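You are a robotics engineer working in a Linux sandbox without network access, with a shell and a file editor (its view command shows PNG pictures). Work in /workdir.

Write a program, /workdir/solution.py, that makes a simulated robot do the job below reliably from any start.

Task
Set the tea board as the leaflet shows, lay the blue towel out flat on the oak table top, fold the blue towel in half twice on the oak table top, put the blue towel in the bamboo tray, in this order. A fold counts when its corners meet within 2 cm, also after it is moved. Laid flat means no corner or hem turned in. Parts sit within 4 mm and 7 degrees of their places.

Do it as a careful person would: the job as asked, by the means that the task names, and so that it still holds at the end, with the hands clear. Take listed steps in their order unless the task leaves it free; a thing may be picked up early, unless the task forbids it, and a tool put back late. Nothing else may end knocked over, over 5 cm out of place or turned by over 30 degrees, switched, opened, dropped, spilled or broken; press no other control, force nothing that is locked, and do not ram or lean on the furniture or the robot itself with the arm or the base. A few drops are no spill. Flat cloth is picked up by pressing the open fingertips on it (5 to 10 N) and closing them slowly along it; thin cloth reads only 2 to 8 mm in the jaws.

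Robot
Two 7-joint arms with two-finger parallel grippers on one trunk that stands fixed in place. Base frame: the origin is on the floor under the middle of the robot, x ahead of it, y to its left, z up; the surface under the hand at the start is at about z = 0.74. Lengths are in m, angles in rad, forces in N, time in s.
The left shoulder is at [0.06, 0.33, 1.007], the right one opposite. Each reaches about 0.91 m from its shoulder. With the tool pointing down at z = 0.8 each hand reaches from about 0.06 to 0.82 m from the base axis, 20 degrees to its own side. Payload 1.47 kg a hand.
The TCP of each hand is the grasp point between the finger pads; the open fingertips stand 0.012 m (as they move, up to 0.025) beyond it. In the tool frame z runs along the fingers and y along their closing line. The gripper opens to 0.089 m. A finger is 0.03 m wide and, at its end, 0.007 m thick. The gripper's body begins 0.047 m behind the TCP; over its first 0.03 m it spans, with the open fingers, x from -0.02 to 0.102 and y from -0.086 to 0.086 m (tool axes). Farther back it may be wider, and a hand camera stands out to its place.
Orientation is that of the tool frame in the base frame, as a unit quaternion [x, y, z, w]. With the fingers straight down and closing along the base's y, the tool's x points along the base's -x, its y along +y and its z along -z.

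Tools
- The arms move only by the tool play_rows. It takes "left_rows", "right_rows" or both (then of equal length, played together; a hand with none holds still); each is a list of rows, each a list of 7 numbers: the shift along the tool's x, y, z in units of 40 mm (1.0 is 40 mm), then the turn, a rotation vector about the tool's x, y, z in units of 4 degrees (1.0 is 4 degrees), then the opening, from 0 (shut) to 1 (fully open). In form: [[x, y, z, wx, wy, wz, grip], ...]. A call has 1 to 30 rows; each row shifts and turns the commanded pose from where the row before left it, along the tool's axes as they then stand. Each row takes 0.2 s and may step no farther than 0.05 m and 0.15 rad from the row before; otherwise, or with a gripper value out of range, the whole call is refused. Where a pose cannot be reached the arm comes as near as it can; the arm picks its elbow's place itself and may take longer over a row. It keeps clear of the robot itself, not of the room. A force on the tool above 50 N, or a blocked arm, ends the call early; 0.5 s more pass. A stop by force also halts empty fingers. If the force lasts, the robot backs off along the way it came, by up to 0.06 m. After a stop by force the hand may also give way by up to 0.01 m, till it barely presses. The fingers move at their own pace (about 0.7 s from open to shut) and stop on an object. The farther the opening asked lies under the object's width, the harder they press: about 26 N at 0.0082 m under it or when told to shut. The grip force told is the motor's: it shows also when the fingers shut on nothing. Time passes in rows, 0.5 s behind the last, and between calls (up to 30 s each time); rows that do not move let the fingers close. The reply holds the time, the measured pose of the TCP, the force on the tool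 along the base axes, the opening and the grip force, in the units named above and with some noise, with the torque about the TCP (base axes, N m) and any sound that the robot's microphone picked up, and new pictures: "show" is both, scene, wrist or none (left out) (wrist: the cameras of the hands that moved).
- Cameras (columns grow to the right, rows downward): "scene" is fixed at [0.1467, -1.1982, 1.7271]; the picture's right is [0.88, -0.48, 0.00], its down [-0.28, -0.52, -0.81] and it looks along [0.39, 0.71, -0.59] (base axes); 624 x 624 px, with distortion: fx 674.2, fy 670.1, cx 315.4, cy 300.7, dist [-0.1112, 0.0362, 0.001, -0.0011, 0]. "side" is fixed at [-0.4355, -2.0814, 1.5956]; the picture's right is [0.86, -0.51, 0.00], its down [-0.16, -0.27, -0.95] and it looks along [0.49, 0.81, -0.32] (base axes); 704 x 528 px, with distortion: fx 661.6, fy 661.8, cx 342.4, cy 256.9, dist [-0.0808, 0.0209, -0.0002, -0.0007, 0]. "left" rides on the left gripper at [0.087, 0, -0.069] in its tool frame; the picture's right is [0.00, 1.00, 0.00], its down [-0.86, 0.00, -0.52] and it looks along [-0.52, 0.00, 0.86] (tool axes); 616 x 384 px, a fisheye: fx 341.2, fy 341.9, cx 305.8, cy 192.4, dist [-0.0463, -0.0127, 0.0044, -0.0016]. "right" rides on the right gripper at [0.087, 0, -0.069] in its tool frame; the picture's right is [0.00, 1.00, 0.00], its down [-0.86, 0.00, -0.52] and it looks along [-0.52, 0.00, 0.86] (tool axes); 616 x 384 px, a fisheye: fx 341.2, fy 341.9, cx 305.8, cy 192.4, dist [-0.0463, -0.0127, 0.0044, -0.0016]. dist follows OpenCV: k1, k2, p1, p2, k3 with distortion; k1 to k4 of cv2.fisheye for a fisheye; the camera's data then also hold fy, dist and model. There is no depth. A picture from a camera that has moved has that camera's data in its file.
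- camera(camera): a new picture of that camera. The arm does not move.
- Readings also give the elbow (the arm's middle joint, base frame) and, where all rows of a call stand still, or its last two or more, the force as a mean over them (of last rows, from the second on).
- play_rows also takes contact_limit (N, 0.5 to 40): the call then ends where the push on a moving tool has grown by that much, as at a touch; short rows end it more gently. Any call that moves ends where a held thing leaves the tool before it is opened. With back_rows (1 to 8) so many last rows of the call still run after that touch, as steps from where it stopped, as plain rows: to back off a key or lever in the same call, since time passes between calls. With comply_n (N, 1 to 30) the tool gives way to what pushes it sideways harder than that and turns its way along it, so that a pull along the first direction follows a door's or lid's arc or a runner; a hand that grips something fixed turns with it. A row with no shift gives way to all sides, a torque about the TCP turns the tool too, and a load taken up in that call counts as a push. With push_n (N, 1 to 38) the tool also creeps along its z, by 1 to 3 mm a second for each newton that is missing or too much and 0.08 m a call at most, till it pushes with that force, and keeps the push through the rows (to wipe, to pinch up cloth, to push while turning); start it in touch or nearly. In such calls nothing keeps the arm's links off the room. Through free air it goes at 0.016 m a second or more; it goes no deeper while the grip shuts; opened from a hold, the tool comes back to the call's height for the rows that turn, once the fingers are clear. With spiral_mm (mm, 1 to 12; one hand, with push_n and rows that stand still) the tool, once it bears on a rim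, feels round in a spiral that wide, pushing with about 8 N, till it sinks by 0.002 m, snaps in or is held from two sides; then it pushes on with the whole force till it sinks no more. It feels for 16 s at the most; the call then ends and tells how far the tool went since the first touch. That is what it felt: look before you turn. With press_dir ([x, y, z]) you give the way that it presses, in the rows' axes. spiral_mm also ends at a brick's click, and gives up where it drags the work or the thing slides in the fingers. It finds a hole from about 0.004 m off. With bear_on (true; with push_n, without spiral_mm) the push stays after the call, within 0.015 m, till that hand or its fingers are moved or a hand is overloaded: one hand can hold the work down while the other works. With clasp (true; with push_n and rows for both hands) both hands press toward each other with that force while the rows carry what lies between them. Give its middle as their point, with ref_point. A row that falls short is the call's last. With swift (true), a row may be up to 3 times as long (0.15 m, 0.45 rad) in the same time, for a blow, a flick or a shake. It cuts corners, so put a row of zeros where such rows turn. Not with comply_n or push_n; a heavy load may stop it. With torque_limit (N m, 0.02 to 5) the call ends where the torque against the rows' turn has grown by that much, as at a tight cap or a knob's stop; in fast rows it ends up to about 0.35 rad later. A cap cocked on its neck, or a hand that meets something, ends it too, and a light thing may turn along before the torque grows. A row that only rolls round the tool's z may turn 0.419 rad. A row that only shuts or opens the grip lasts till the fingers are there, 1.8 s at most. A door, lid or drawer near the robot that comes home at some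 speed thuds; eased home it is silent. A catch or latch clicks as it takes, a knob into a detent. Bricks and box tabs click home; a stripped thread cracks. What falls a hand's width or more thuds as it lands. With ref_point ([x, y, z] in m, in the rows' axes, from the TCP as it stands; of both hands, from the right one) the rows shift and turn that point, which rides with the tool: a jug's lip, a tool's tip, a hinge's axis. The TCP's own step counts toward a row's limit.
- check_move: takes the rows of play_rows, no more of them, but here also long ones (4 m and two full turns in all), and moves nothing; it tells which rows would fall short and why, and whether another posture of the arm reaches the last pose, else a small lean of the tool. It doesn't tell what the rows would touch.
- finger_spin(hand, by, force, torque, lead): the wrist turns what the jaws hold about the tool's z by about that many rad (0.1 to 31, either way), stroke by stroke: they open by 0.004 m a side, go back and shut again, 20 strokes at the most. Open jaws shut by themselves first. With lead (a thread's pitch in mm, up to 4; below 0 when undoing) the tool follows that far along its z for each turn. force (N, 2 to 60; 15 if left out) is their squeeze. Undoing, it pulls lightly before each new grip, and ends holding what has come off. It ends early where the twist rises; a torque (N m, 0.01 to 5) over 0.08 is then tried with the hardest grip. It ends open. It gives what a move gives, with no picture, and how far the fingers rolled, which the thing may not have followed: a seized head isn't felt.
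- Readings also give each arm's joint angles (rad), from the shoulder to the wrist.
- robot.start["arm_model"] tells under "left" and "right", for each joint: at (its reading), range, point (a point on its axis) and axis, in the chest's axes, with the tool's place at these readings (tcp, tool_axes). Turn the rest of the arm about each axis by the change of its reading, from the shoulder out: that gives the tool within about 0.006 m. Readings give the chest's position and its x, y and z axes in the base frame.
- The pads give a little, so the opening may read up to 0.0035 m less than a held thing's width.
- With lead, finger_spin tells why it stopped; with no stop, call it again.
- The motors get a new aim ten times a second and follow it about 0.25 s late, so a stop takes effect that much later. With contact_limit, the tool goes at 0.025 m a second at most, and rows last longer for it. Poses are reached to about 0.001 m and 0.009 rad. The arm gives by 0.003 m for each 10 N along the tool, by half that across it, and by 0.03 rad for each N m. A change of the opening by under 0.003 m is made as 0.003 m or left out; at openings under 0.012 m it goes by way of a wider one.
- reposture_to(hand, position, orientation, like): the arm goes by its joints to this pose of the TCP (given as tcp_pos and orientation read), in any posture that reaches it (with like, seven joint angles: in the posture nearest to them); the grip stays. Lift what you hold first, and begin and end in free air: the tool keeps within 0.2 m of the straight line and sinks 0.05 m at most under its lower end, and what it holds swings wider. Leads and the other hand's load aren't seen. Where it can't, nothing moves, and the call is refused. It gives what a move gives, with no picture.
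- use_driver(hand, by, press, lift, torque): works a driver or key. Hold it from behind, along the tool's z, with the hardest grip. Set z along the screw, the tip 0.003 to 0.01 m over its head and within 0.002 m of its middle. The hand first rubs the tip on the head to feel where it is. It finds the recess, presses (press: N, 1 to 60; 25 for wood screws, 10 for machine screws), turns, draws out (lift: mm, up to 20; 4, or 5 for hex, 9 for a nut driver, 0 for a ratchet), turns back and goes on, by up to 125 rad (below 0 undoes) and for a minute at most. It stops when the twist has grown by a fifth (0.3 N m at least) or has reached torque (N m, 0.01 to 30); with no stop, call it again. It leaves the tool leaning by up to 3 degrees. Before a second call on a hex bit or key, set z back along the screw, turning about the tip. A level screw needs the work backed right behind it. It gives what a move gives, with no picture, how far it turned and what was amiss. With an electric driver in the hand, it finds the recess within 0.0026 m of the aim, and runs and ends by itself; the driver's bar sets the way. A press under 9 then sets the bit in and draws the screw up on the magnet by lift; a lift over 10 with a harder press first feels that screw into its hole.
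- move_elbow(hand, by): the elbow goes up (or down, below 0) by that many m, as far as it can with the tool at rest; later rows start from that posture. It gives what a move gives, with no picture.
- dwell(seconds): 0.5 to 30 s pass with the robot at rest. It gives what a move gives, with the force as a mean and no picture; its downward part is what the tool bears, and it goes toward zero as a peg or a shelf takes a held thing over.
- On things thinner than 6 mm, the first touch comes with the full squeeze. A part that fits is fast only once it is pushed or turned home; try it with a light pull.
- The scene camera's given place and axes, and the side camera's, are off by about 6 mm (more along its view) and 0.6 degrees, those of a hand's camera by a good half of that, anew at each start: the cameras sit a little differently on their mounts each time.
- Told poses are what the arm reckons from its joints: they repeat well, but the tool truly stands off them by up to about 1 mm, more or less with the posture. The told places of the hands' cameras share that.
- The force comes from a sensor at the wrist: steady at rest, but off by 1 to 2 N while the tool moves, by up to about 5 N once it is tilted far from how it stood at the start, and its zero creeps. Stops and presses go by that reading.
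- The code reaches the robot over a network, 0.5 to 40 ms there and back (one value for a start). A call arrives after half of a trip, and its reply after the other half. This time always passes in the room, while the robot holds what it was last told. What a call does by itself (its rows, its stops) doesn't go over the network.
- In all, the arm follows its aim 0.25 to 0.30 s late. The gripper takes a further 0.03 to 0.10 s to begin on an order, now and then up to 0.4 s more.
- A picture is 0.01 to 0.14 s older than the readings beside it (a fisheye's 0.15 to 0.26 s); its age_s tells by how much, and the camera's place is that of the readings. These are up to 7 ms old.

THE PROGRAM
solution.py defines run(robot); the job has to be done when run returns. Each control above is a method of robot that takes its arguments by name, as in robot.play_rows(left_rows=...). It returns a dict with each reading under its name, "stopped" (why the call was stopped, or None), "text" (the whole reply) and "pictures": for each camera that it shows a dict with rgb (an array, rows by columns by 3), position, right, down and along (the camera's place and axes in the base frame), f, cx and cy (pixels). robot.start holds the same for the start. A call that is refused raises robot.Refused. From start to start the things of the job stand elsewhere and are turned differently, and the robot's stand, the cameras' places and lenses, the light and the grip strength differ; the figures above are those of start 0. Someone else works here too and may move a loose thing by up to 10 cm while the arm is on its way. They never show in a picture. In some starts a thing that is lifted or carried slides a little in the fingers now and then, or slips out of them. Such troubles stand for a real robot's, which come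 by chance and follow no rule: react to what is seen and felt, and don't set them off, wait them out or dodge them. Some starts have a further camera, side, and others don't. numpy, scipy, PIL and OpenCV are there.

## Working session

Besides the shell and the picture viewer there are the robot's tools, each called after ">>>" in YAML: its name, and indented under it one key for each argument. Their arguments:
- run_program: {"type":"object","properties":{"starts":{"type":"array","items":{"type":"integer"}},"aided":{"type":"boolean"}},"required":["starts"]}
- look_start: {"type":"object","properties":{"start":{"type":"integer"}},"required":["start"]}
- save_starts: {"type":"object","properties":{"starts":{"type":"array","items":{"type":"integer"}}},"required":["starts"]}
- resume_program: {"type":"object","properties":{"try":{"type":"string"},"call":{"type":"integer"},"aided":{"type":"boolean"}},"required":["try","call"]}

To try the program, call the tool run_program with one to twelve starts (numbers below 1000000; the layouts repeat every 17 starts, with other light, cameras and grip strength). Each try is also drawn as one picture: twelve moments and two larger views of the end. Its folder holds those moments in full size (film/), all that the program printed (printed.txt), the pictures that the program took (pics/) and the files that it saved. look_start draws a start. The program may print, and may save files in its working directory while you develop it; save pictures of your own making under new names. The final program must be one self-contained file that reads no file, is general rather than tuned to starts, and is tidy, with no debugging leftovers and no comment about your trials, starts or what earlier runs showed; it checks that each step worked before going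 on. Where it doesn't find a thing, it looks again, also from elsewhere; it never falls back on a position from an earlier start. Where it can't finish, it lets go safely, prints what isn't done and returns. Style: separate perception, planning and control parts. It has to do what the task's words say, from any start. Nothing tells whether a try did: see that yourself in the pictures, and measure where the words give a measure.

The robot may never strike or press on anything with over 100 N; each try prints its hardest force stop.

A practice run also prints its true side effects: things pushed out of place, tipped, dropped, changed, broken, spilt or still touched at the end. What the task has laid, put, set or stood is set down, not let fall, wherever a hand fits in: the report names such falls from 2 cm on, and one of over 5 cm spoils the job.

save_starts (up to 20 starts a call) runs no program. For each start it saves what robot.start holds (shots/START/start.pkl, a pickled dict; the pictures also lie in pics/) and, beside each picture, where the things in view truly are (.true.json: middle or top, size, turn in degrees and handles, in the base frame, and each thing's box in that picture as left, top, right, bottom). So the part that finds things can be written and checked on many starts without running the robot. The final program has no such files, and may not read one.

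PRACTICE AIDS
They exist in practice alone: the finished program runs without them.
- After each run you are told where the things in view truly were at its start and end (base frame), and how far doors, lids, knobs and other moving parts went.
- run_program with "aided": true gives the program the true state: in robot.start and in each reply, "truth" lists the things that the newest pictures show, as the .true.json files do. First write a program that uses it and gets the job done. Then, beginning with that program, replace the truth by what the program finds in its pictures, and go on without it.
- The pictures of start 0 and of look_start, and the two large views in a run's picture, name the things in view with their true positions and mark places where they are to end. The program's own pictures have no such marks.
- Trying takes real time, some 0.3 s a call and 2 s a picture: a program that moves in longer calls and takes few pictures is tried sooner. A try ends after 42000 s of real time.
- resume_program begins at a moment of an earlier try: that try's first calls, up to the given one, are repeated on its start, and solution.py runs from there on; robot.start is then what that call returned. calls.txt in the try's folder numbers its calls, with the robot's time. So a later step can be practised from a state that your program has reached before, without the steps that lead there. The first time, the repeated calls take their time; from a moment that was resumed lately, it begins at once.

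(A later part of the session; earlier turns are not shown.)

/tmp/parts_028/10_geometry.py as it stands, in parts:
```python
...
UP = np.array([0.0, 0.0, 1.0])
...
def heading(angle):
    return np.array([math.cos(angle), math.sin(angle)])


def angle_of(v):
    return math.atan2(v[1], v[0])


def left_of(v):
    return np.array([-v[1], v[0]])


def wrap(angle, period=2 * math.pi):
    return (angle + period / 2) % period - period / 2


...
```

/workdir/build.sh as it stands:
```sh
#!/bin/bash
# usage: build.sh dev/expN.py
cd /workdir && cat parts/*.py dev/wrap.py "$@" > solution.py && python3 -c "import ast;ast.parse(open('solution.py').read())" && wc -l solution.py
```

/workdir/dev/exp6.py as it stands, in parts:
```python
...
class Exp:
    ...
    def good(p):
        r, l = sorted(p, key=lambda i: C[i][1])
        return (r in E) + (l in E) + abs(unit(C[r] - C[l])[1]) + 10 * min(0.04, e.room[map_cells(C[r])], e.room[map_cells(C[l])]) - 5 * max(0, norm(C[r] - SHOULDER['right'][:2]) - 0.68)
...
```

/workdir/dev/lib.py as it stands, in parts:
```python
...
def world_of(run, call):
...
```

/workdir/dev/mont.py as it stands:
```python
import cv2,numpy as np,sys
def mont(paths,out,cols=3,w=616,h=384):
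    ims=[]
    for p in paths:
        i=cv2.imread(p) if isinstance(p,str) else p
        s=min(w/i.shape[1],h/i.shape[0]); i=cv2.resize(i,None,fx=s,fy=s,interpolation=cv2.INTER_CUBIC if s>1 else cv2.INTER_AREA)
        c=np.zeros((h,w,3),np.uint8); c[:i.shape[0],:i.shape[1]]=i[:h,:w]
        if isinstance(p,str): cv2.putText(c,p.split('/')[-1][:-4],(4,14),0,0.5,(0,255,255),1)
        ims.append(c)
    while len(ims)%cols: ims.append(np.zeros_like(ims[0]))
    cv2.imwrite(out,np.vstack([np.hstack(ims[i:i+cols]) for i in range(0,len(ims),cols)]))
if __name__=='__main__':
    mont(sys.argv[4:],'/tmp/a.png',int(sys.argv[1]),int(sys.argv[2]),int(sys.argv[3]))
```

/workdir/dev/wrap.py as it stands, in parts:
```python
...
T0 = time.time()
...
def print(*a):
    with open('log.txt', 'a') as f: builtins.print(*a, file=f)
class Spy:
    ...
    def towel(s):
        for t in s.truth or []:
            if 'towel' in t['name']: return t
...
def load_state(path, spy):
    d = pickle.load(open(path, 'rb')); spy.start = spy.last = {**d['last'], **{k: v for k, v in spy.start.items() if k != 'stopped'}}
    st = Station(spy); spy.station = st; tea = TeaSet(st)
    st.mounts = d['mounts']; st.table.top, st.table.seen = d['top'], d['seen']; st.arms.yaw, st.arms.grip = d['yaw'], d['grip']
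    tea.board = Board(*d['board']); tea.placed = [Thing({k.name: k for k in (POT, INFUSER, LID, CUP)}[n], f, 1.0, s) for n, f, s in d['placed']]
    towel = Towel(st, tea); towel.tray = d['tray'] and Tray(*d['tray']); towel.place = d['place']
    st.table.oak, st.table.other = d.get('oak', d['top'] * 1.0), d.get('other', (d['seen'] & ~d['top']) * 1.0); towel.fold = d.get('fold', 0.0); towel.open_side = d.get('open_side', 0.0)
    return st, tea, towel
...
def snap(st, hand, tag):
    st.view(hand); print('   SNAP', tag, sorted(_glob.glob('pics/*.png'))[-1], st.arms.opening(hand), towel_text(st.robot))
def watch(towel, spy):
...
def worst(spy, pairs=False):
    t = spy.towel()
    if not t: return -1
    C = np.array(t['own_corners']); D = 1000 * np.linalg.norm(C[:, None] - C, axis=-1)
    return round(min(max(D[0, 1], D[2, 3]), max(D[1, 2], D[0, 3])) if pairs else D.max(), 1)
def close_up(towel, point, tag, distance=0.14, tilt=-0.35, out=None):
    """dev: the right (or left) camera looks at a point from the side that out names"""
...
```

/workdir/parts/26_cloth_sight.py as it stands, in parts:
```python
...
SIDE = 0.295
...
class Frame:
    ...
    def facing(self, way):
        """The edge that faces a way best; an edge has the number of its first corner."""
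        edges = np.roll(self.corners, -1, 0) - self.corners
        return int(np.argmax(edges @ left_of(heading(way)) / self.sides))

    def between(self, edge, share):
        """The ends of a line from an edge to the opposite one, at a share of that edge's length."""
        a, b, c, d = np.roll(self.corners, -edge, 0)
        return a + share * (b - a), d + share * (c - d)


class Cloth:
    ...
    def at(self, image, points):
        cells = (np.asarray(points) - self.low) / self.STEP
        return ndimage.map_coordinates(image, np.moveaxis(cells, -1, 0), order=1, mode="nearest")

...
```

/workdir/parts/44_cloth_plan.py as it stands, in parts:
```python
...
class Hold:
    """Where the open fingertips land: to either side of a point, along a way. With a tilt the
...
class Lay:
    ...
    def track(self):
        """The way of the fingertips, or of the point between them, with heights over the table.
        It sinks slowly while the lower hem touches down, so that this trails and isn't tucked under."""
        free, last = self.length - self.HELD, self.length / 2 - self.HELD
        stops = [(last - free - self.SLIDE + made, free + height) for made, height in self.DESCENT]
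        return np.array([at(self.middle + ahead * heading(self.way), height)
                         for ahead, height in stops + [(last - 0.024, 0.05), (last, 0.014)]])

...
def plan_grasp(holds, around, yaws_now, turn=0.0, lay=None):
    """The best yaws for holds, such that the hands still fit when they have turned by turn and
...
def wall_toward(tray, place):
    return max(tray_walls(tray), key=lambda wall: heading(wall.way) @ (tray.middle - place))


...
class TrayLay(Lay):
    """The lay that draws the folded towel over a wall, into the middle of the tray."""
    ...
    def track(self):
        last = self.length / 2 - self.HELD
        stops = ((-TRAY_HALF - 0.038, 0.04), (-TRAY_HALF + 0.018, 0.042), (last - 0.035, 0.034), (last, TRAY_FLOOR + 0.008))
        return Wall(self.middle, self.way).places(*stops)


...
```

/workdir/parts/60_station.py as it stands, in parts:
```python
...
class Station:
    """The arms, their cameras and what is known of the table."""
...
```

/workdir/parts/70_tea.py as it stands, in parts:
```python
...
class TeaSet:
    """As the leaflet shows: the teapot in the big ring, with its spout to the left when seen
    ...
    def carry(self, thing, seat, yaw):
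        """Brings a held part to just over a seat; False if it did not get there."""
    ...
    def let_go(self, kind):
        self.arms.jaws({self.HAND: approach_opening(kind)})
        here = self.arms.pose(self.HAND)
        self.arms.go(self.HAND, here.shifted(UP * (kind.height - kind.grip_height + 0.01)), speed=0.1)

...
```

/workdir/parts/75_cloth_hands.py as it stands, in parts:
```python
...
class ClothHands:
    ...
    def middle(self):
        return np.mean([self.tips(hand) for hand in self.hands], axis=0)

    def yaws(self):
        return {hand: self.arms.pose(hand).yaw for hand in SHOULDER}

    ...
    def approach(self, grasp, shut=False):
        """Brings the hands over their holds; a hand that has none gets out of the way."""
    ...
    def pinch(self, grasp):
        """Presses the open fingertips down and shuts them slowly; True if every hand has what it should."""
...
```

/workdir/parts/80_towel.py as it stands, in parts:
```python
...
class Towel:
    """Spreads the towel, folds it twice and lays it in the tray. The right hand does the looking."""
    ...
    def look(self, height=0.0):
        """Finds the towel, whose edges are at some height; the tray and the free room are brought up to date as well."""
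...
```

```bash
cd /workdir && cat dev/exp25.py dev/exp26.py; ls runs/039_start1950/state runs/039_start1931/state; grep -n -E "^(225|273) " runs/039_start1950/trace.txt runs/039_start1931/trace.txt | cut -c1-200; grep "LOOK call 225" runs/039_start1950/log.txt | cut -c1-100;  grep "LOOK call 273" runs/039_start1931/log.txt | cut -c1-100; sed -n 220,228p runs/039_start1950/calls.txt | cut -c1-160
```

```text
RUN = int(os.getcwd().split('/')[-1].split('_')[0]) if os.getcwd().split('/')[-1][:3].isdigit() else 0
def trial(towel, spy, v):
    st, H, A, z = towel.station, towel.hands, towel.arms, towel.z
    towel.look(0.006); cloth = towel.cloth; hand = 'left'
    wall = max(tray_walls(towel.tray), key=lambda w: heading(w.way)[1]); way = wall.way; spine_side = heading(wall.way - math.pi / 2)
    F = cloth.frame; e = F.facing(way); C = np.roll(F.corners, -e, 0); nose = C[:2].mean(0); way = angle_of(nose - C[2:].mean(0)); print('NOSE', nose, way)
    opening = v['depth'] + v['gap']
    hold = Hold(nose + v['aside'] * spine_side - (v['depth'] - opening / 2) * heading(way), way + math.pi, opening, v['thick'] / (opening + 0.007), v['push'])
    g = Grasp({hand: hold}, {hand: way + math.pi / 2}, 0, 0); H.approach(g)
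    def feel(tag): print('   FEEL', tag, A.force(hand), A.reading[hand + '_moment'], H.tips(hand) - z * UP, A.pose(hand).lean, A.opening(hand))
    feel('free')
    H.touch_down({hand: hold.pose(g.yaws[hand], z + v['thick'] / 2)}); feel('touch')
    A.jaws({hand: opening}, rows=1, after=7, push_n=hold.push); feel('pushed'); snap(st, hand, 'touched')
    for to in (opening - 0.014, opening - 0.028, 0.0):
        now = A.grip[hand] * MAX_OPENING
        A.jaws({hand: to}, rows=max(3, round((now - to) / 0.005)), before=1, after=2, push_n=hold.push, shifts={hand: at(-v['pinned'] * (now - max(to, 0.008)) / 2 * heading(way), 0.0)}); feel('closing'); snap(st, hand, 'closing')
    A.jaws({hand: 0.0}, rows=3, after=1, shifts={hand: 0.0004 * hold.push * UP})
    t = H.middle()[:2]
    pts = np.vstack([at(t + 0.01 * heading(way), 0.03), wall.places((-0.03, 0.06), (0.02, 0.065), (TRAY_HALF + 0.005 + SIDE / 4 - 0.045, 0.05), (TRAY_HALF + 0.005 + SIDE / 4 - 0.015, TRAY_FLOOR + 0.012))]) + z * UP
    H.carry(pts[:3], speed=0.08, rest=1); snap(st, hand, 'overwall')
    H.carry(pts[3:], speed=0.08, rest=1); snap(st, hand, 'in')
    H.let_go(); snap(st, hand, 'released'); print('STOWED', worst(spy))
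VARIANTS = {35: dict(depth=0.042, gap=0.007, aside=0.0, thick=0.0048, push=14, pinned=1.0)}
def run(robot):
    spy = Spy(robot)
    if 'mock' in os.getcwd():
        st = Station(spy); spy.station = st; tea = TeaSet(st); MOCK_TEA(tea); towel = Towel(st, tea)
    else: st, tea, towel = load_state('/workdir/runs/034_start1574/state/33.pkl', spy)
    spy.cloth = True; watch(towel, spy)
    try:
        v = VARIANTS.get(RUN, VARIANTS[35]); print('VARIANT', v)
        trial(towel, spy, v)
    except Exception as e:
        print(traceback.format_exc()); builtins.print('FAILED', repr(e))
    print('real', time.time() - T0)
RUN = int(os.getcwd().split('/')[-1].split('_')[0]) if os.getcwd().split('/')[-1][:3].isdigit() else 0
def pat(towel, spy, point, way, tag):
    st, H, A, z = towel.station, towel.hands, towel.arms, towel.z
    hand = 'left'; floor = z + TRAY_FLOOR * (towel.tray.beyond(point) < 0)
    pose = fingertips_at(hand, at(point, floor), way + math.pi / 2)
    st.travel({hand: pose.shifted(0.04 * UP)}, {hand: 0.0}, rest=1, ceiling=0.09); H.hands = [hand]
    A.go(hand, pose.shifted(0.003 * UP), speed=0.025, contact_limit=5); print('  PRESS', towel_text(spy)); H.lift_off(); snap(st, hand, tag)
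def trial(towel, spy, v):
    st, H, A, z = towel.station, towel.hands, towel.arms, towel.z
    towel.look(0.006); cloth = towel.cloth; hand = 'left'
    wall = max(tray_walls(towel.tray), key=lambda w: heading(w.way)[1]); way = wall.way; spine_side = heading(wall.way - math.pi / 2)
    F = cloth.frame; e = F.facing(way); C = np.roll(F.corners, -e, 0); nose = C[:2].mean(0); way = angle_of(nose - C[2:].mean(0)); print('NOSE', nose, way)
    opening = v['depth'] + v['gap']
    hold = Hold(nose + v['aside'] * spine_side - (v['depth'] - opening / 2) * heading(way), way + math.pi, opening, v['thick'] / (opening + 0.007), v['push'])
    g = Grasp({hand: hold}, {hand: way + math.pi / 2}, 0, 0); H.approach(g)
    H.touch_down({hand: hold.pose(g.yaws[hand], z + v['thick'] / 2)})
    A.jaws({hand: 0.0}, rows=10, before=8, after=2, push_n=hold.push, shifts={hand: at(-v['pinned'] * (opening - 0.012) / 2 * heading(way), 0.0)}); snap(st, hand, 'closed')
    A.jaws({hand: 0.0}, rows=3, after=1, shifts={hand: 0.0004 * hold.push * UP})
    t = H.middle()[:2]; end = TRAY_HALF + 0.005 + SIDE / 4 - 0.022; h = v['height']
    pts = np.vstack([at(t + 0.015 * heading(way), 0.012), wall.places((-0.035, h - 0.002), (0.02, h), (end - 0.035, h - 0.008), (end, TRAY_FLOOR + 0.008))]) + z * UP
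    leans = [k * v['lean'] * heading(way) for k in (0.2, 1, 1, 0.6, 0)]
    H.carry(pts[:3], leans=leans[:3], speed=0.08, rest=1); snap(st, hand, 'overwall')
    H.carry(pts[3:], leans=leans[3:], speed=0.08, rest=1); snap(st, hand, 'in')
    H.let_go(); snap(st, hand, 'released'); print('STOWED', worst(spy))
    if v['pat']:
        c = np.mean(spy.towel()['own_corners'], 0)[:2]
        pat(towel, spy, c + 0.008 * heading(way) + 0.012 * spine_side, way, 'patted'); print('PATTED', worst(spy))
BASE = dict(depth=0.042, gap=0.007, aside=0.0, thick=0.0048, push=14, pinned=1.0, height=0.04, lean=0.0, pat=False)
VARIANTS = {36: dict(pat=True), 37: dict(lean=0.5, height=0.045), 38: dict(aside=-0.02, depth=0.05, pinned=0.6)}
def run(robot):
    spy = Spy(robot)
    if 'mock' in os.getcwd():
        st = Station(spy); spy.station = st; tea = TeaSet(st); MOCK_TEA(tea); towel = Towel(st, tea)
    else: st, tea, towel = load_state('/workdir/runs/034_start1574/state/33.pkl', spy)
    spy.cloth = True; watch(towel, spy)
    try:
        v = {**BASE, **VARIANTS.get(RUN, VARIANTS[36])}; print('VARIANT', v)
        trial(towel, spy, v)
    except Exception as e:
        print(traceback.format_exc()); builtins.print('FAILED', repr(e))
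    print('real', time.time() - T0)
runs/039_start1931/state:
123.pkl
141.pkl
148.pkl
155.pkl
173.pkl
180.pkl
187.pkl
194.pkl
201.pkl
208.pkl
228.pkl
235.pkl
257.pkl
273.pkl
298.pkl
339.pkl
341.pkl
359.pkl
377.pkl
388.pkl
409.pkl
426.pkl
450.pkl
469.pkl
476.pkl
497.pkl

runs/039_start1950/state:
116.pkl
136.pkl
154.pkl
161.pkl
168.pkl
187.pkl
209.pkl
225.pkl
249.pkl
279.pkl
281.pkl
301.pkl
320.pkl
340.pkl
347.pkl
365.pkl
372.pkl
394.pkl
410.pkl
435.pkl
runs/039_start1950/trace.txt:312:225 camera pics/263_right.png look/view_of/view
runs/039_start1950/trace.txt:392:273 t=537.1 real=2742 tip_over/across/_call  | l [0.3094, -0.1172, 0.7925] F[0.5, 0.3, 0.2] op0.0000 M[-0.05, 0.07, 0.0] ff18 q 0.5 0.5 0.6 2.1 -0.4 0.7 0.0
runs/039_start1931/trace.txt:315:225 t=414.2 real=2042 view_of/travel/_call  | l [0.3608, 0.4494, 1.0214] F[-0.7, -0.2, 0.0] op0.0000 M[0.02, -0.11, -0.01] ff21 q -0.2 -0.5 -0.1 2.4 -0.1 1.3 1.3 | r [
runs/039_start1931/trace.txt:395:273 camera pics/314_right.png look/view_of/view
LOOK call 225 t 410 real 2114 area 0.26 whole 1 open 0 flat 0 sides [150 141 145 157] gaps [5 2 2 5]
LOOK call 273 t 505 real 2573 area 0.25 whole 1 open 0 flat 0 sides [151 145 146 147] gaps [3 5 2 2]
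220 403.2 s play_rows
221 403.2 s camera
222 404.6 s play_rows
223 406.1 s play_rows
224 409.5 s play_rows
225 409.5 s camera
226 415.7 s play_rows
227 415.7 s camera
228 419.3 s play_rows
```

```bash
cd /workdir && cat dev/tags.py; COLS=6 W=310 H=193 python3 dev/tags.py 039 2near,3pinch,3draw,3near,3corner 1931 1950 1969 1836 1855
```

```text
"""tags.py RUN tags starts.. : one row per start"""
import sys, os, cv2, numpy as np
sys.path.insert(0, '/workdir/dev'); from mont import mont
tags = sys.argv[2].split(','); ims = []
for s in sys.argv[3:]:
    r = '/workdir/runs/%s_start%s' % (sys.argv[1], s)
    for l in open(r + '/log.txt'):
        w = l.split()
        if l.startswith('   SNAP') and w[1] in tags:
            im = (255 * (cv2.imread(r + '/' + w[2]) / 255.) ** 0.75).astype(np.uint8); cv2.putText(im, s + ' ' + w[1], (3, 20), 0, .7, (0, 255, 255), 2); ims.append(im)
            if os.environ.get('V') and l.rstrip().endswith(']]'):
                C = np.array(eval(l[l.rindex('[['):])) * 1000 - [0, 0, 740]; print(s, '%-10s %5s top %s' % (w[1], w[3], w[7]), ' '.join('(%d %d %d)' % tuple(np.round(c)) for c in C))
mont(ims, '/tmp/a.png', int(os.environ.get('COLS', 4)), int(os.environ.get('W', 462)), int(os.environ.get('H', 288)))
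```

```bash
cd /workdir && V=1 COLS=5 W=385 H=240 python3 dev/tags.py 039 2near,3pinch,3draw,3near,3corner 1931 1950 1969 1836
```

```text
1931 3pinch     0.0123 top 0.770 (323 -5 11) (323 1 1) (322 -3 2) (326 -9 11)
1931 3draw      0.0119 top 0.778 (299 302 18) (309 283 6) (308 281 7) (303 297 19)
1931 3corner    0.0889 top 0.765 (300 301 18) (309 283 6) (308 281 7) (303 297 19)
1950 3pinch     0.0109 top 0.776 (318 0 1) (312 2 3) (313 -9 14) (318 2 18)
1950 3draw      0.0105 top 0.772 (318 272 6) (313 272 8) (311 268 17) (309 289 22)
1950 3corner    0.0887 top 0.772 (318 272 6) (313 272 8) (311 268 17) (309 288 21)
1950 3pinch     0.0119 top 0.770 (326 -5 12) (344 -13 17) (335 -9 12) (332 -10 1)
1950 3draw      0.0119 top 0.782 (306 280 20) (323 285 23) (311 299 14) (311 275 6)
1950 3corner    0.0887 top 0.780 (306 280 20) (323 285 23) (311 298 14) (311 275 6)
1969 3pinch     0.0111 top 0.766 (332 -11 10) (331 -14 1) (327 -17 2) (337 -19 12)
1969 3draw      0.0111 top 0.776 (307 300 13) (317 265 18) (313 263 22) (323 279 22)
1969 3corner    0.0888 top 0.770 (307 300 13) (317 264 18) (313 263 22) (323 279 22)
1836 3pinch     0.0112 top 0.776 (424 -116 24) (427 -106 1) (423 -109 2) (429 -114 19)
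1836 3draw      0.0109 top 0.775 (404 191 23) (418 173 7) (415 170 9) (426 175 27)
1836 3corner    0.0889 top 0.767 (404 190 22) (418 173 7) (415 170 9) (425 175 27)
```

View /tmp/a.png

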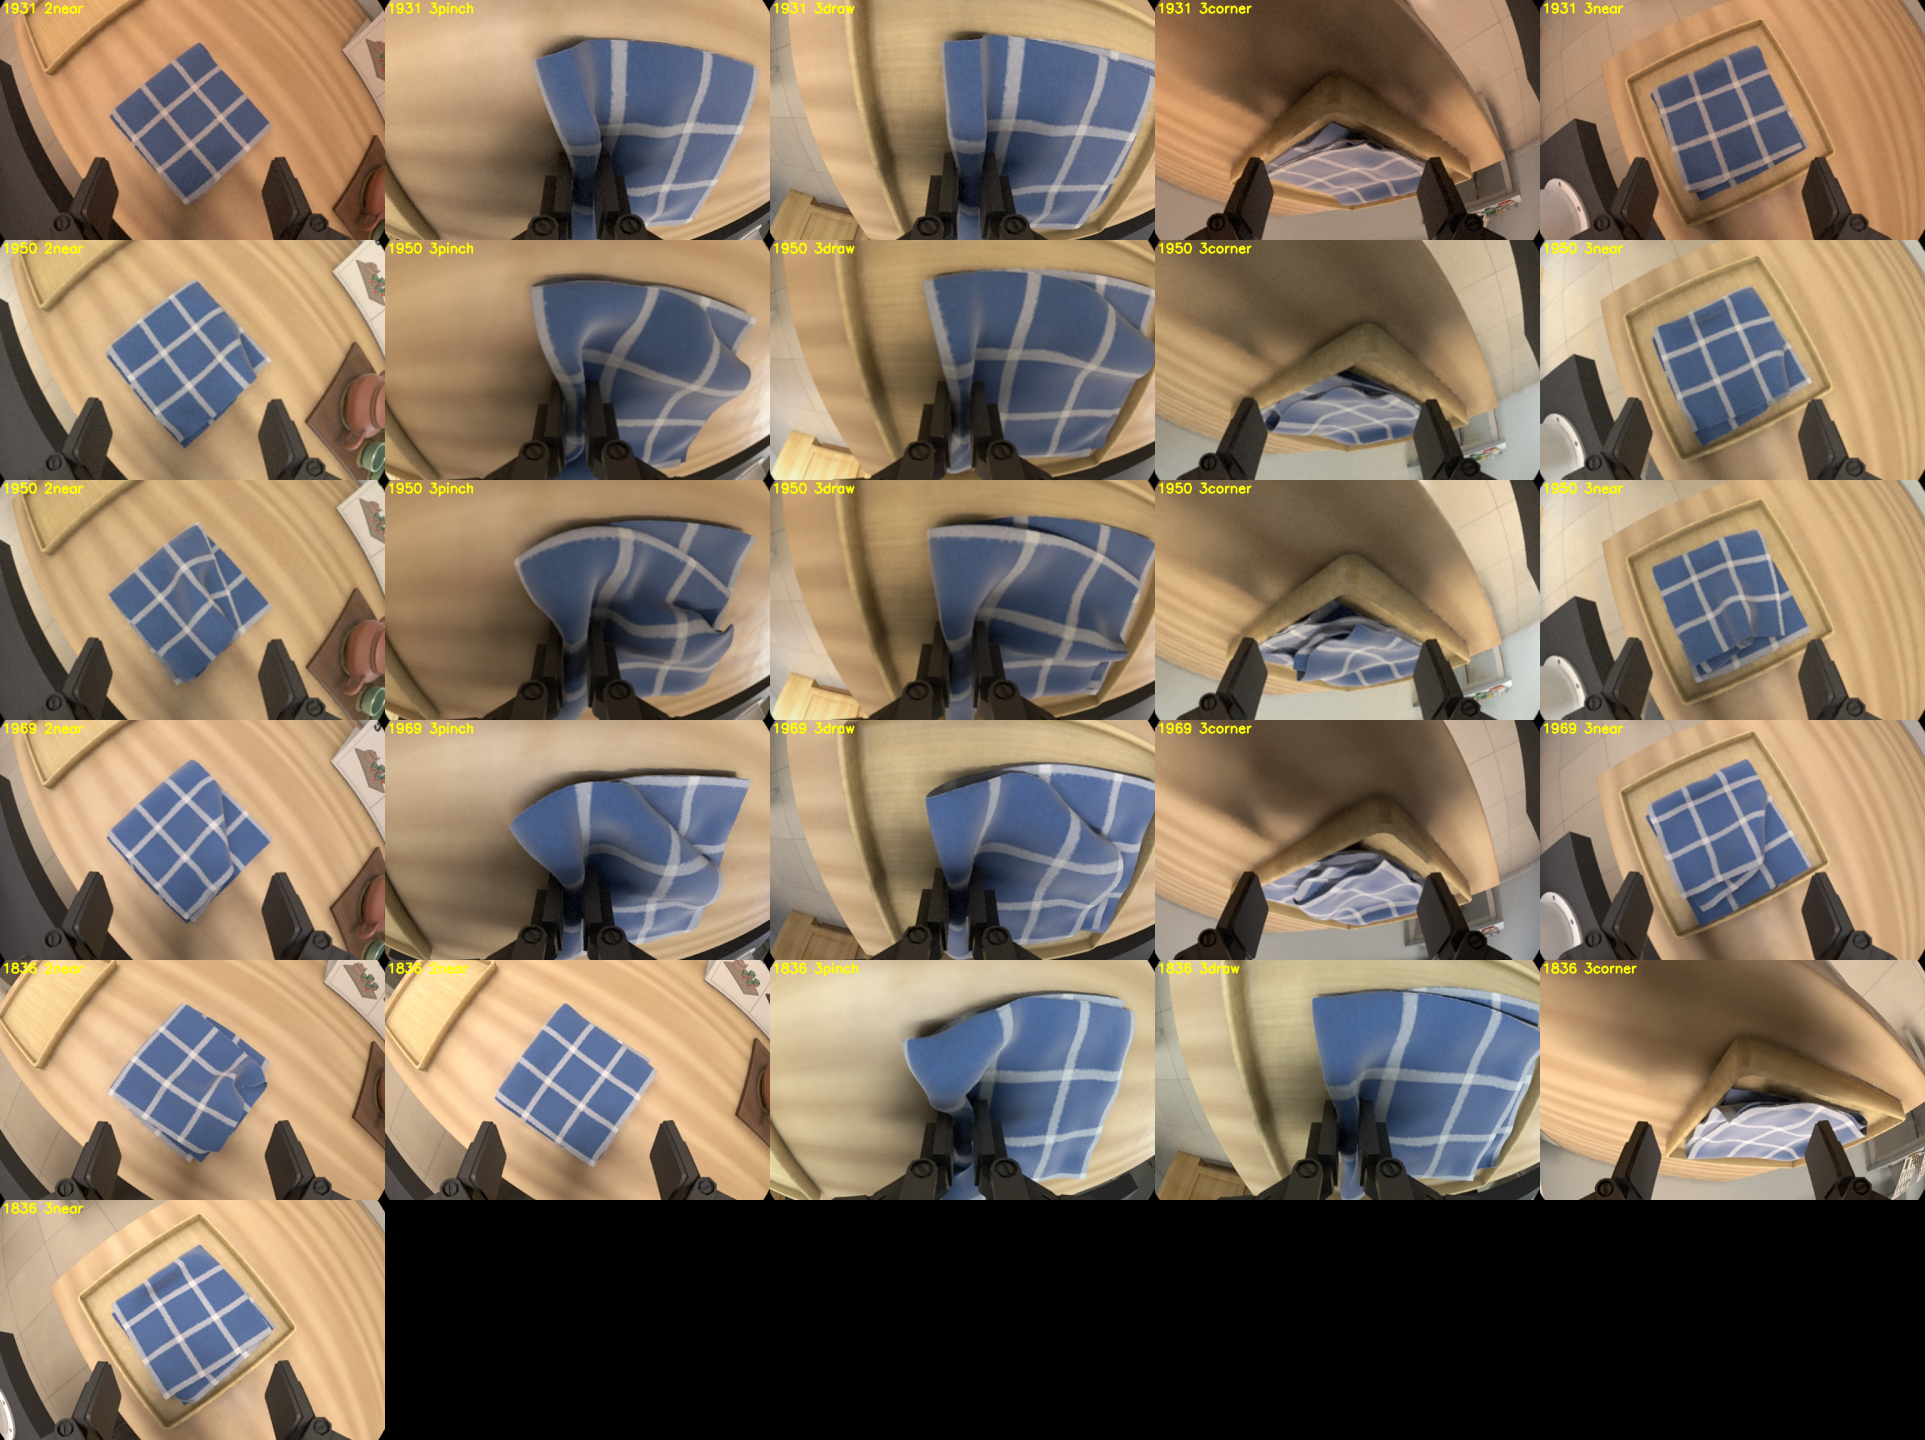

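```bash
cd /workdir && for d in runs/039_*; do grep -E "^(VARIANT|FOLD2)" $d/log.txt | cut -c1-18 | tr '\n' ' ' | sed "s/^/${d#*start} /"; echo; done; V=1 COLS=5 W=385 H=240 python3 dev/tags.py 039 2scoop,2turn_over,2near 1836 1855 1893 1931 1950 1969 1988 2009 2028 | grep -v scoop; grep -n "" runs/039_start1990/trace.txt | sed -n 72,90p | cut -c1-330
```

```text
1836 VARIANT 1 FOLD2 False 33.1 c VARIANT 2 FOLD2 True 22.7 ca 
1855 VARIANT 2 FOLD2 True 10.2 ca 

1893 VARIANT 1 FOLD2 False 260.8  VARIANT 2 FOLD2 True 33.6 ca 
1912 VARIANT 2 VARIANT 0 FOLD2 False 272.1  
1931 VARIANT 0 FOLD2 True 14.5 ca VARIANT 1 VARIANT 2 
1950 VARIANT 1 FOLD2 True 14.4 ca VARIANT 2 FOLD2 True 21.3 ca 
1969 VARIANT 2 FOLD2 False 279.2  VARIANT 0 FOLD2 True 13.6 ca 
1988 VARIANT 0 FOLD2 False 32.4 c VARIANT 1 

2009 VARIANT 0 FOLD2 True 35.0 ca 
2028 VARIANT 1 FOLD2 False 31.1 c 
1836 2turn_over 0.0028 top 0.779 (409 -94 8) (439 -105 2) (414 -94 26) (437 -97 30)
1836 2turn_over 0.0028 top 0.779 (423 -95 39) (424 -106 2) (420 -109 3) (425 -101 30)
1855 2turn_over 0.0025 top 0.771 (278 -62 27) (276 -57 3) (273 -60 4) (282 -63 26)
1893 2turn_over 0.0028 top 0.778 (327 -18 27) (327 -7 9) (331 -8 1) (354 10 31)
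1931 2turn_over 0.0028 top 0.770 (332 -8 30) (328 -6 1) (329 -10 1) (332 -10 30)
1950 2turn_over 0.0027 top 0.780 (331 -13 1) (326 -12 2) (328 -3 40) (329 0 37)
1950 2turn_over 0.0024 top 0.775 (326 -5 19) (344 -12 34) (335 -12 29) (331 -10 1)
1969 2turn_over 0.0021 top 0.769 (329 -15 24) (330 -16 4) (325 -18 5) (334 -19 29)
1988 2turn_over 0.0026 top 0.776 (369 -58 20) (373 -60 2) (379 -48 1) (400 -61 34)
2009 2turn_over 0.0027 top 0.775 (294 85 30) (294 92 5) (326 91 1) (327 101 35)
2028 2turn_over 0.0031 top 0.785 (327 37 33) (299 47 7) (300 41 15) (309 44 45)
72:72 camera pics/088_right.png is_seated/hover/view
73:73 t=114.7 real=410 hover/travel/_call  | r [0.3619, -0.2089, 0.8406] F[-0.1, -0.2, 0.0] op0.0600 M[0.04, -0.03, 0.0] ff0 q 0.0 -0.3 0.4 2.7 0.2 0.7 -0.8
74:74 camera pics/090_right.png take_and_set/hover/view
75:75 t=116.4 real=416 take_and_set/grip/_call  | r [0.3627, -0.2108, 0.8079] F[0.1, 0.0, 0.1] op0.0600 M[0.01, 0.0, 0.0] ff0 q -0.0 -0.2 0.4 2.8 0.1 0.6 -0.8
76:76 camera pics/093_right.png grip/has_gone/view
77:77 t=118.3 real=422 take_and_set/grip/_call  | r [0.3624, -0.2104, 0.7803] F[0.3, 0.1, 0.1] op0.0600 M[-0.01, 0.03, 0.01] ff0 q -0.0 -0.1 0.4 2.8 0.1 0.4 -0.7
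78:78 t=119.5 real=426 grip/jaws/_call  | r [0.3624, -0.2104, 0.7804] F[0.1, 0.1, 0.5] op0.0463 M[-0.01, 0.03, 0.0] ff26 q -0.0 -0.1 0.4 2.8 0.1 0.4 -0.7
79:79 t=121.9 real=435 deliver/carry/_call stopped in row 9 (right hand): the held thing left the tool; the commanded pose is now the measured one | r [0.545, -0.2733, 0.8178] F[0.2, 0.1, 0.1] op0.0360 M[-0.02, 0.01, 0.01] ff0 q -0.1 0.3 0.3 2.1 -0.1 0.7 -0.8
80:80 t=122.9 real=437 let_go/jaws/_call  | r [0.5453, -0.2731, 0.818] F[0.0, 0.0, -0.2] op0.0600 M[0.0, -0.01, 0.01] ff0 q -0.1 0.3 0.3 2.1 -0.1 0.7 -0.8
81:81 t=123.9 real=440 take_and_set/let_go/_call  | r [0.5449, -0.2727, 0.8523] F[0.1, -0.2, -0.1] op0.0600 M[0.03, 0.02, 0.0] ff0 q -0.1 0.2 0.3 2.1 -0.1 0.8 -0.9
82:82 t=128.9 real=451 look_from/travel/_call  | r [0.4085, 0.0194, 1.0685] F[0.0, 0.0, 0.1] op0.0888 M[0.02, -0.02, 0.0] ff0 q 0.2 0.4 0.7 1.3 0.1 1.8 -2.3
83:83 camera pics/101_right.png lookout/look_from/view
84:84 t=131.8 real=460 look_from/travel/_call  | r [0.4081, -0.3598, 1.069] F[0.1, 0.0, -0.1] op0.0888 M[0.02, 0.01, 0.0] ff0 q -0.4 -0.1 0.3 1.8 0.1 1.8 -3.0
85:85 camera pics/104_right.png lookout/look_from/view
86:86 t=138.4 real=480 hover/travel/_call  | r [0.4801, -0.2579, 0.8414] F[0.0, -0.3, -0.1] op0.0600 M[0.04, -0.01, 0.01] ff0 q -0.4 0.1 0.5 2.4 -0.0 0.7 0.2
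87:87 camera pics/106_right.png take_and_set/hover/view
88:88 t=145.1 real=494 look_from/travel/_call  | r [0.4094, 0.0179, 1.0693] F[0.1, -0.1, 0.0] op0.0888 M[0.03, -0.01, 0.0] ff0 q 0.0 0.5 0.9 1.3 -0.0 1.8 -2.2
89:89 camera pics/109_right.png lookout/look_from/view
90:90 t=148.1 real=503 look_from/travel/_call  | r [0.4086, -0.3599, 1.0686] F[0.1, 0.0, 0.1] op0.0888 M[0.01, -0.01, 0.0] ff0 q -0.6 -0.1 0.5 1.8 0.1 1.8 -3.0
```

View /tmp/a.png

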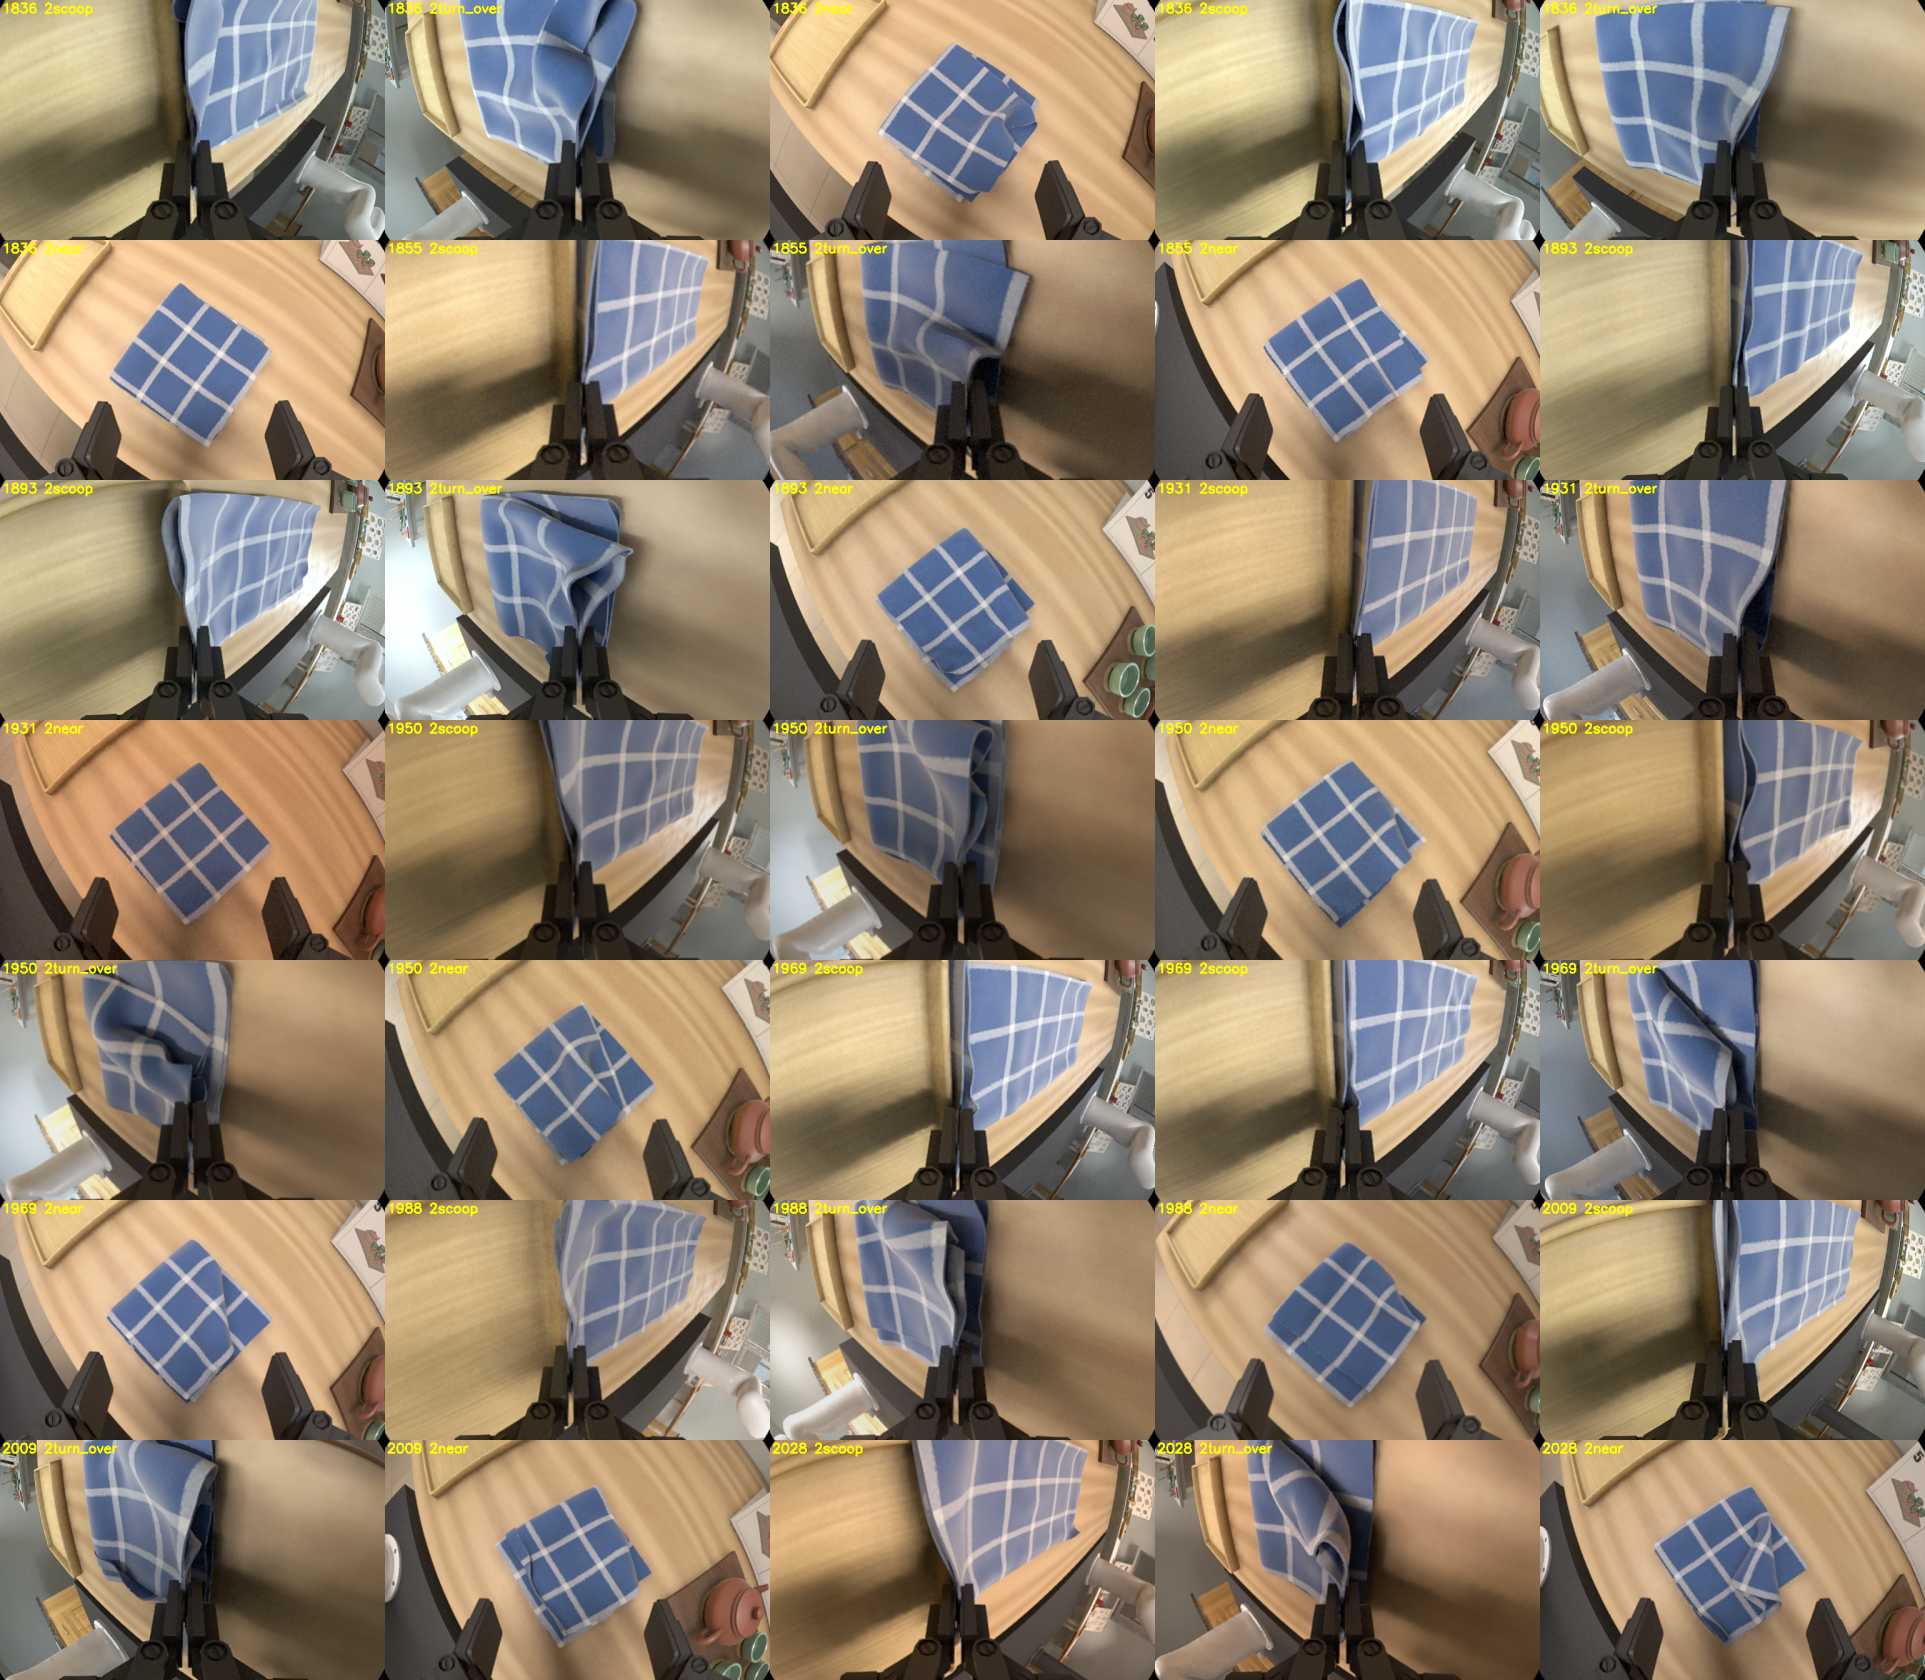

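```bash
cd /workdir
cat > dev/exp29.py <<'EOF'
RUN = int(os.getcwd().split('/')[-1].split('_')[0]) if os.getcwd().split('/')[-1][:3].isdigit() else 0
def trial(towel, spy, v):
    st, H, A, z = towel.station, towel.hands, towel.arms, towel.z
    towel.look(0.006); cloth = towel.cloth; hand = 'left'; F = cloth.frame
    wall = wall_toward(towel.tray, cloth.middle); face = wall.way + v['face']
    nose, tail = F.between(F.facing(face), v['share']); way = angle_of(nose - tail)
    opening = v['depth'] + v['gap']
    hold = Hold(nose - (v['depth'] - opening / 2) * heading(way), way + math.pi, opening, tilt=v['tilt'], push=v['push'], creep=(opening - 0.012) / 2, thickness=(0.002, 0.03))
    turn = wrap(wall.way - way); lay = TrayLay(SIDE / 2, towel.tray.middle + (v['share'] - 0.5) * SIDE / 2 * left_of(heading(wall.way)) + v['further'] * heading(wall.way), wall.way)
    g = plan_grasp({hand: hold}, towel.around, H.yaws(), turn, lay); print('GRASP', g)
    H.approach(g); H.pinch(g); snap(st, hand, 'pinched')
    start = H.middle()[:2] + 0.016 * heading(way); track = lay.track(); first = track[0][:2] - 0.012 * heading(wall.way)
    shares = np.array([0.0, 0.25, 0.5, 0.75, 1.0])
    pts = at(start + shares[:, None] * (first - start) + (4 * shares * (1 - shares))[:, None] * v['bulge'] * heading(way), 0.012 + np.minimum(1, 2 * shares) * 0.028)
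    H.carry(pts + z * UP, list(shares * turn), speed=0.08, rest=1); snap(st, hand, 'turned')
    H.carry(track[1:] + z * UP, speed=0.08, rest=1); snap(st, hand, 'in')
    H.let_go(); snap(st, hand, 'released'); print('STOWED', worst(spy))
    C = np.median(np.array(spy.towel()['own_corners'])[:, :2], 0)
    close_up(towel, C, 'corner', 0.13, -0.45, angle_of(C - towel.tray.middle))
BASE = dict(face=-math.pi / 2, share=0.5, depth=0.042, gap=0.007, tilt=0.086, push=14, bulge=0.03, further=0.005)
VARIANTS = {40: dict()}
SOURCE = '/workdir/runs/039_start1931/state/273.pkl'
def run(robot):
    spy = Spy(robot)
    if 'mock' in os.getcwd():
        st = Station(spy); spy.station = st; tea = TeaSet(st); MOCK_TEA(tea); towel = Towel(st, tea)
    else: st, tea, towel = load_state(SOURCE, spy)
    spy.cloth = True; watch(towel, spy)
    try:
        v = {**BASE, **VARIANTS.get(RUN, {})}; print('VARIANT', v)
        trial(towel, spy, v)
    except Exception as e:
        print(traceback.format_exc()); builtins.print('FAILED', repr(e))
    print('real', time.time() - T0)
EOF
cat > /tmp/t.py <<'EOF'
import sys; sys.path.insert(0, '/workdir/dev')
from lib import *
around, tray, board, cloth, d = world_of('039_start1931', 273)
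F = cloth.frame; wall = wall_toward(tray, cloth.middle); print(wall, F.corners)
nose, tail = F.between(F.facing(wall.way - math.pi / 2), .5); way = angle_of(nose - tail); print(nose, way)
hold = Hold(nose - .0175 * heading(way), way + math.pi, .049, tilt=.086)
print(plan_grasp({'left': hold}, around, d['yaw'], wrap(wall.way - way), TrayLay(SIDE / 2, tray.middle, wall.way)))
print(F.between(F.facing(0), .3))
EOF
python3 /tmp/t.py; ./build.sh dev/exp29.py
```

```text
Wall(foot=array([0.38044826, 0.26005242]), way=np.float64(1.5775026045733795)) [[ 0.32750157 -0.01557518]
 [ 0.47380748 -0.0109858 ]
 [ 0.47448992  0.13657028]
 [ 0.32520289  0.13659153]]
[0.4741487  0.06279224] 0.015452864898199551
Grasp(holds={'left': Hold(point=array([0.45665079, 0.06252182]), way=3.1570455184879926, opening=0.049, tilt=0.086, push=7.0, creep=0.0, thickness=(0.0013, 0.089))}, yaws={'left': np.float64(1.5862491916930956)}, turn=np.float64(1.5620497396751798), merit=np.float64(0.029217009170280136))
(array([0.47401221, 0.03328102]), array([0.32681197, 0.03007483]))
2545 solution.py
```

>>> resume_program:
  try: "runs/039_start1931"
  call: 273
  aided: true

```text
start 1931: the program ran to its end; ended at 532 s after 17 calls; force stops 0; side effects: none; picture: runs/040_start1931/film.png
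truly, at the start (base frame, m): tea board middle [0.555, -0.304, 0.748], turned -86.0 degrees; clay teapot middle [0.37, -0.434, 0.772], turned 88.0 degrees; tea infuser middle [0.328, -0.306, 0.759], turned -113.0 degrees; teapot lid middle [0.319, 0.04, 0.756], turned 77.0 degrees; tea cup middle [0.302, -0.123, 0.76], turned -64.0 degrees; tea cup middle [0.528, -0.071, 0.76], turned 135.0 degrees; tea cup middle [0.282, -0.202, 0.76], turned -83.0 degrees; tea cup middle [0.388, -0.216, 0.76], turned -105.0 degrees; blue towel middle [0.456, 0.087, 0.758], its own corners [[0.495, 0.136, 0.748], [0.493, 0.02, 0.741], [0.335, 0.015, 0.751], [0.443, 0.21, 0.741]], 34% lying open; oak table top top [0.565, 0.01, 0.74], turned -90.0 degrees; cloth tray top [0.38, 0.36, 0.745], turned -90.0 degrees; bamboo tray middle [0.38, 0.36, 0.751], turned -90.0 degrees; tea set leaflet middle [0.765, -0.234, 0.873], turned -92.0 degrees
truly, at the end (base frame, m): tea board middle [0.555, -0.304, 0.748], turned -86.0 degrees; clay teapot middle [0.551, -0.236, 0.784], turned -86.0 degrees; tea infuser middle [0.551, -0.236, 0.799], turned -114.0 degrees; teapot lid middle [0.551, -0.237, 0.827], turned 76.0 degrees; tea cup middle [0.52, -0.329, 0.772], turned -63.0 degrees; tea cup middle [0.593, -0.325, 0.772], turned 135.0 degrees; tea cup middle [0.524, -0.394, 0.772], turned -84.0 degrees; tea cup middle [0.596, -0.389, 0.772], turned -102.0 degrees; blue towel middle [0.383, 0.368, 0.75], its own corners [[0.459, 0.314, 0.754], [0.446, 0.292, 0.747], [0.452, 0.296, 0.748], [0.455, 0.304, 0.762]], 25% lying open; cloth tray top [0.38, 0.36, 0.745], turned -90.0 degrees; bamboo tray middle [0.38, 0.36, 0.751], turned -90.0 degrees
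```

```bash
cd /workdir; grep -E "STOWED|real|FAIL|Trace" runs/040_start1931/log.txt | cut -c1-200; V=1 COLS=3 W=616 H=384 python3 dev/tags.py 040 pinched,turned,in,released,corner 1931
```

```text
LOOK call 2 t 506 real 2982 area 0.25 whole 1 open 0 flat 0 sides [146 146 146 151] gaps [5 2 1 3] rag 4 | open 0.26 top 0.757  d01 12 d12 4 d23 12 d30 5 d02 10 d13 14 [[0.327, -0.011, 0.752], [0.326,
STOWED 26.5
real 3304.2708439826965
1931 pinched    0.0077 top 0.772 (333 -11 17) (325 -7 1) (325 -11 2) (336 -15 17)
1931 turned     0.0066 top 0.802 (458 129 10) (450 113 1) (454 114 2) (457 122 16)
1931 in         0.0066 top 0.783 (459 314 14) (446 292 7) (452 296 8) (455 305 22)
1931 released    0.05 top 0.766 (459 314 14) (446 292 7) (452 296 8) (455 304 22)
1931 corner     0.0889 top 0.766 (459 314 14) (446 292 7) (452 296 8) (455 304 22)
```

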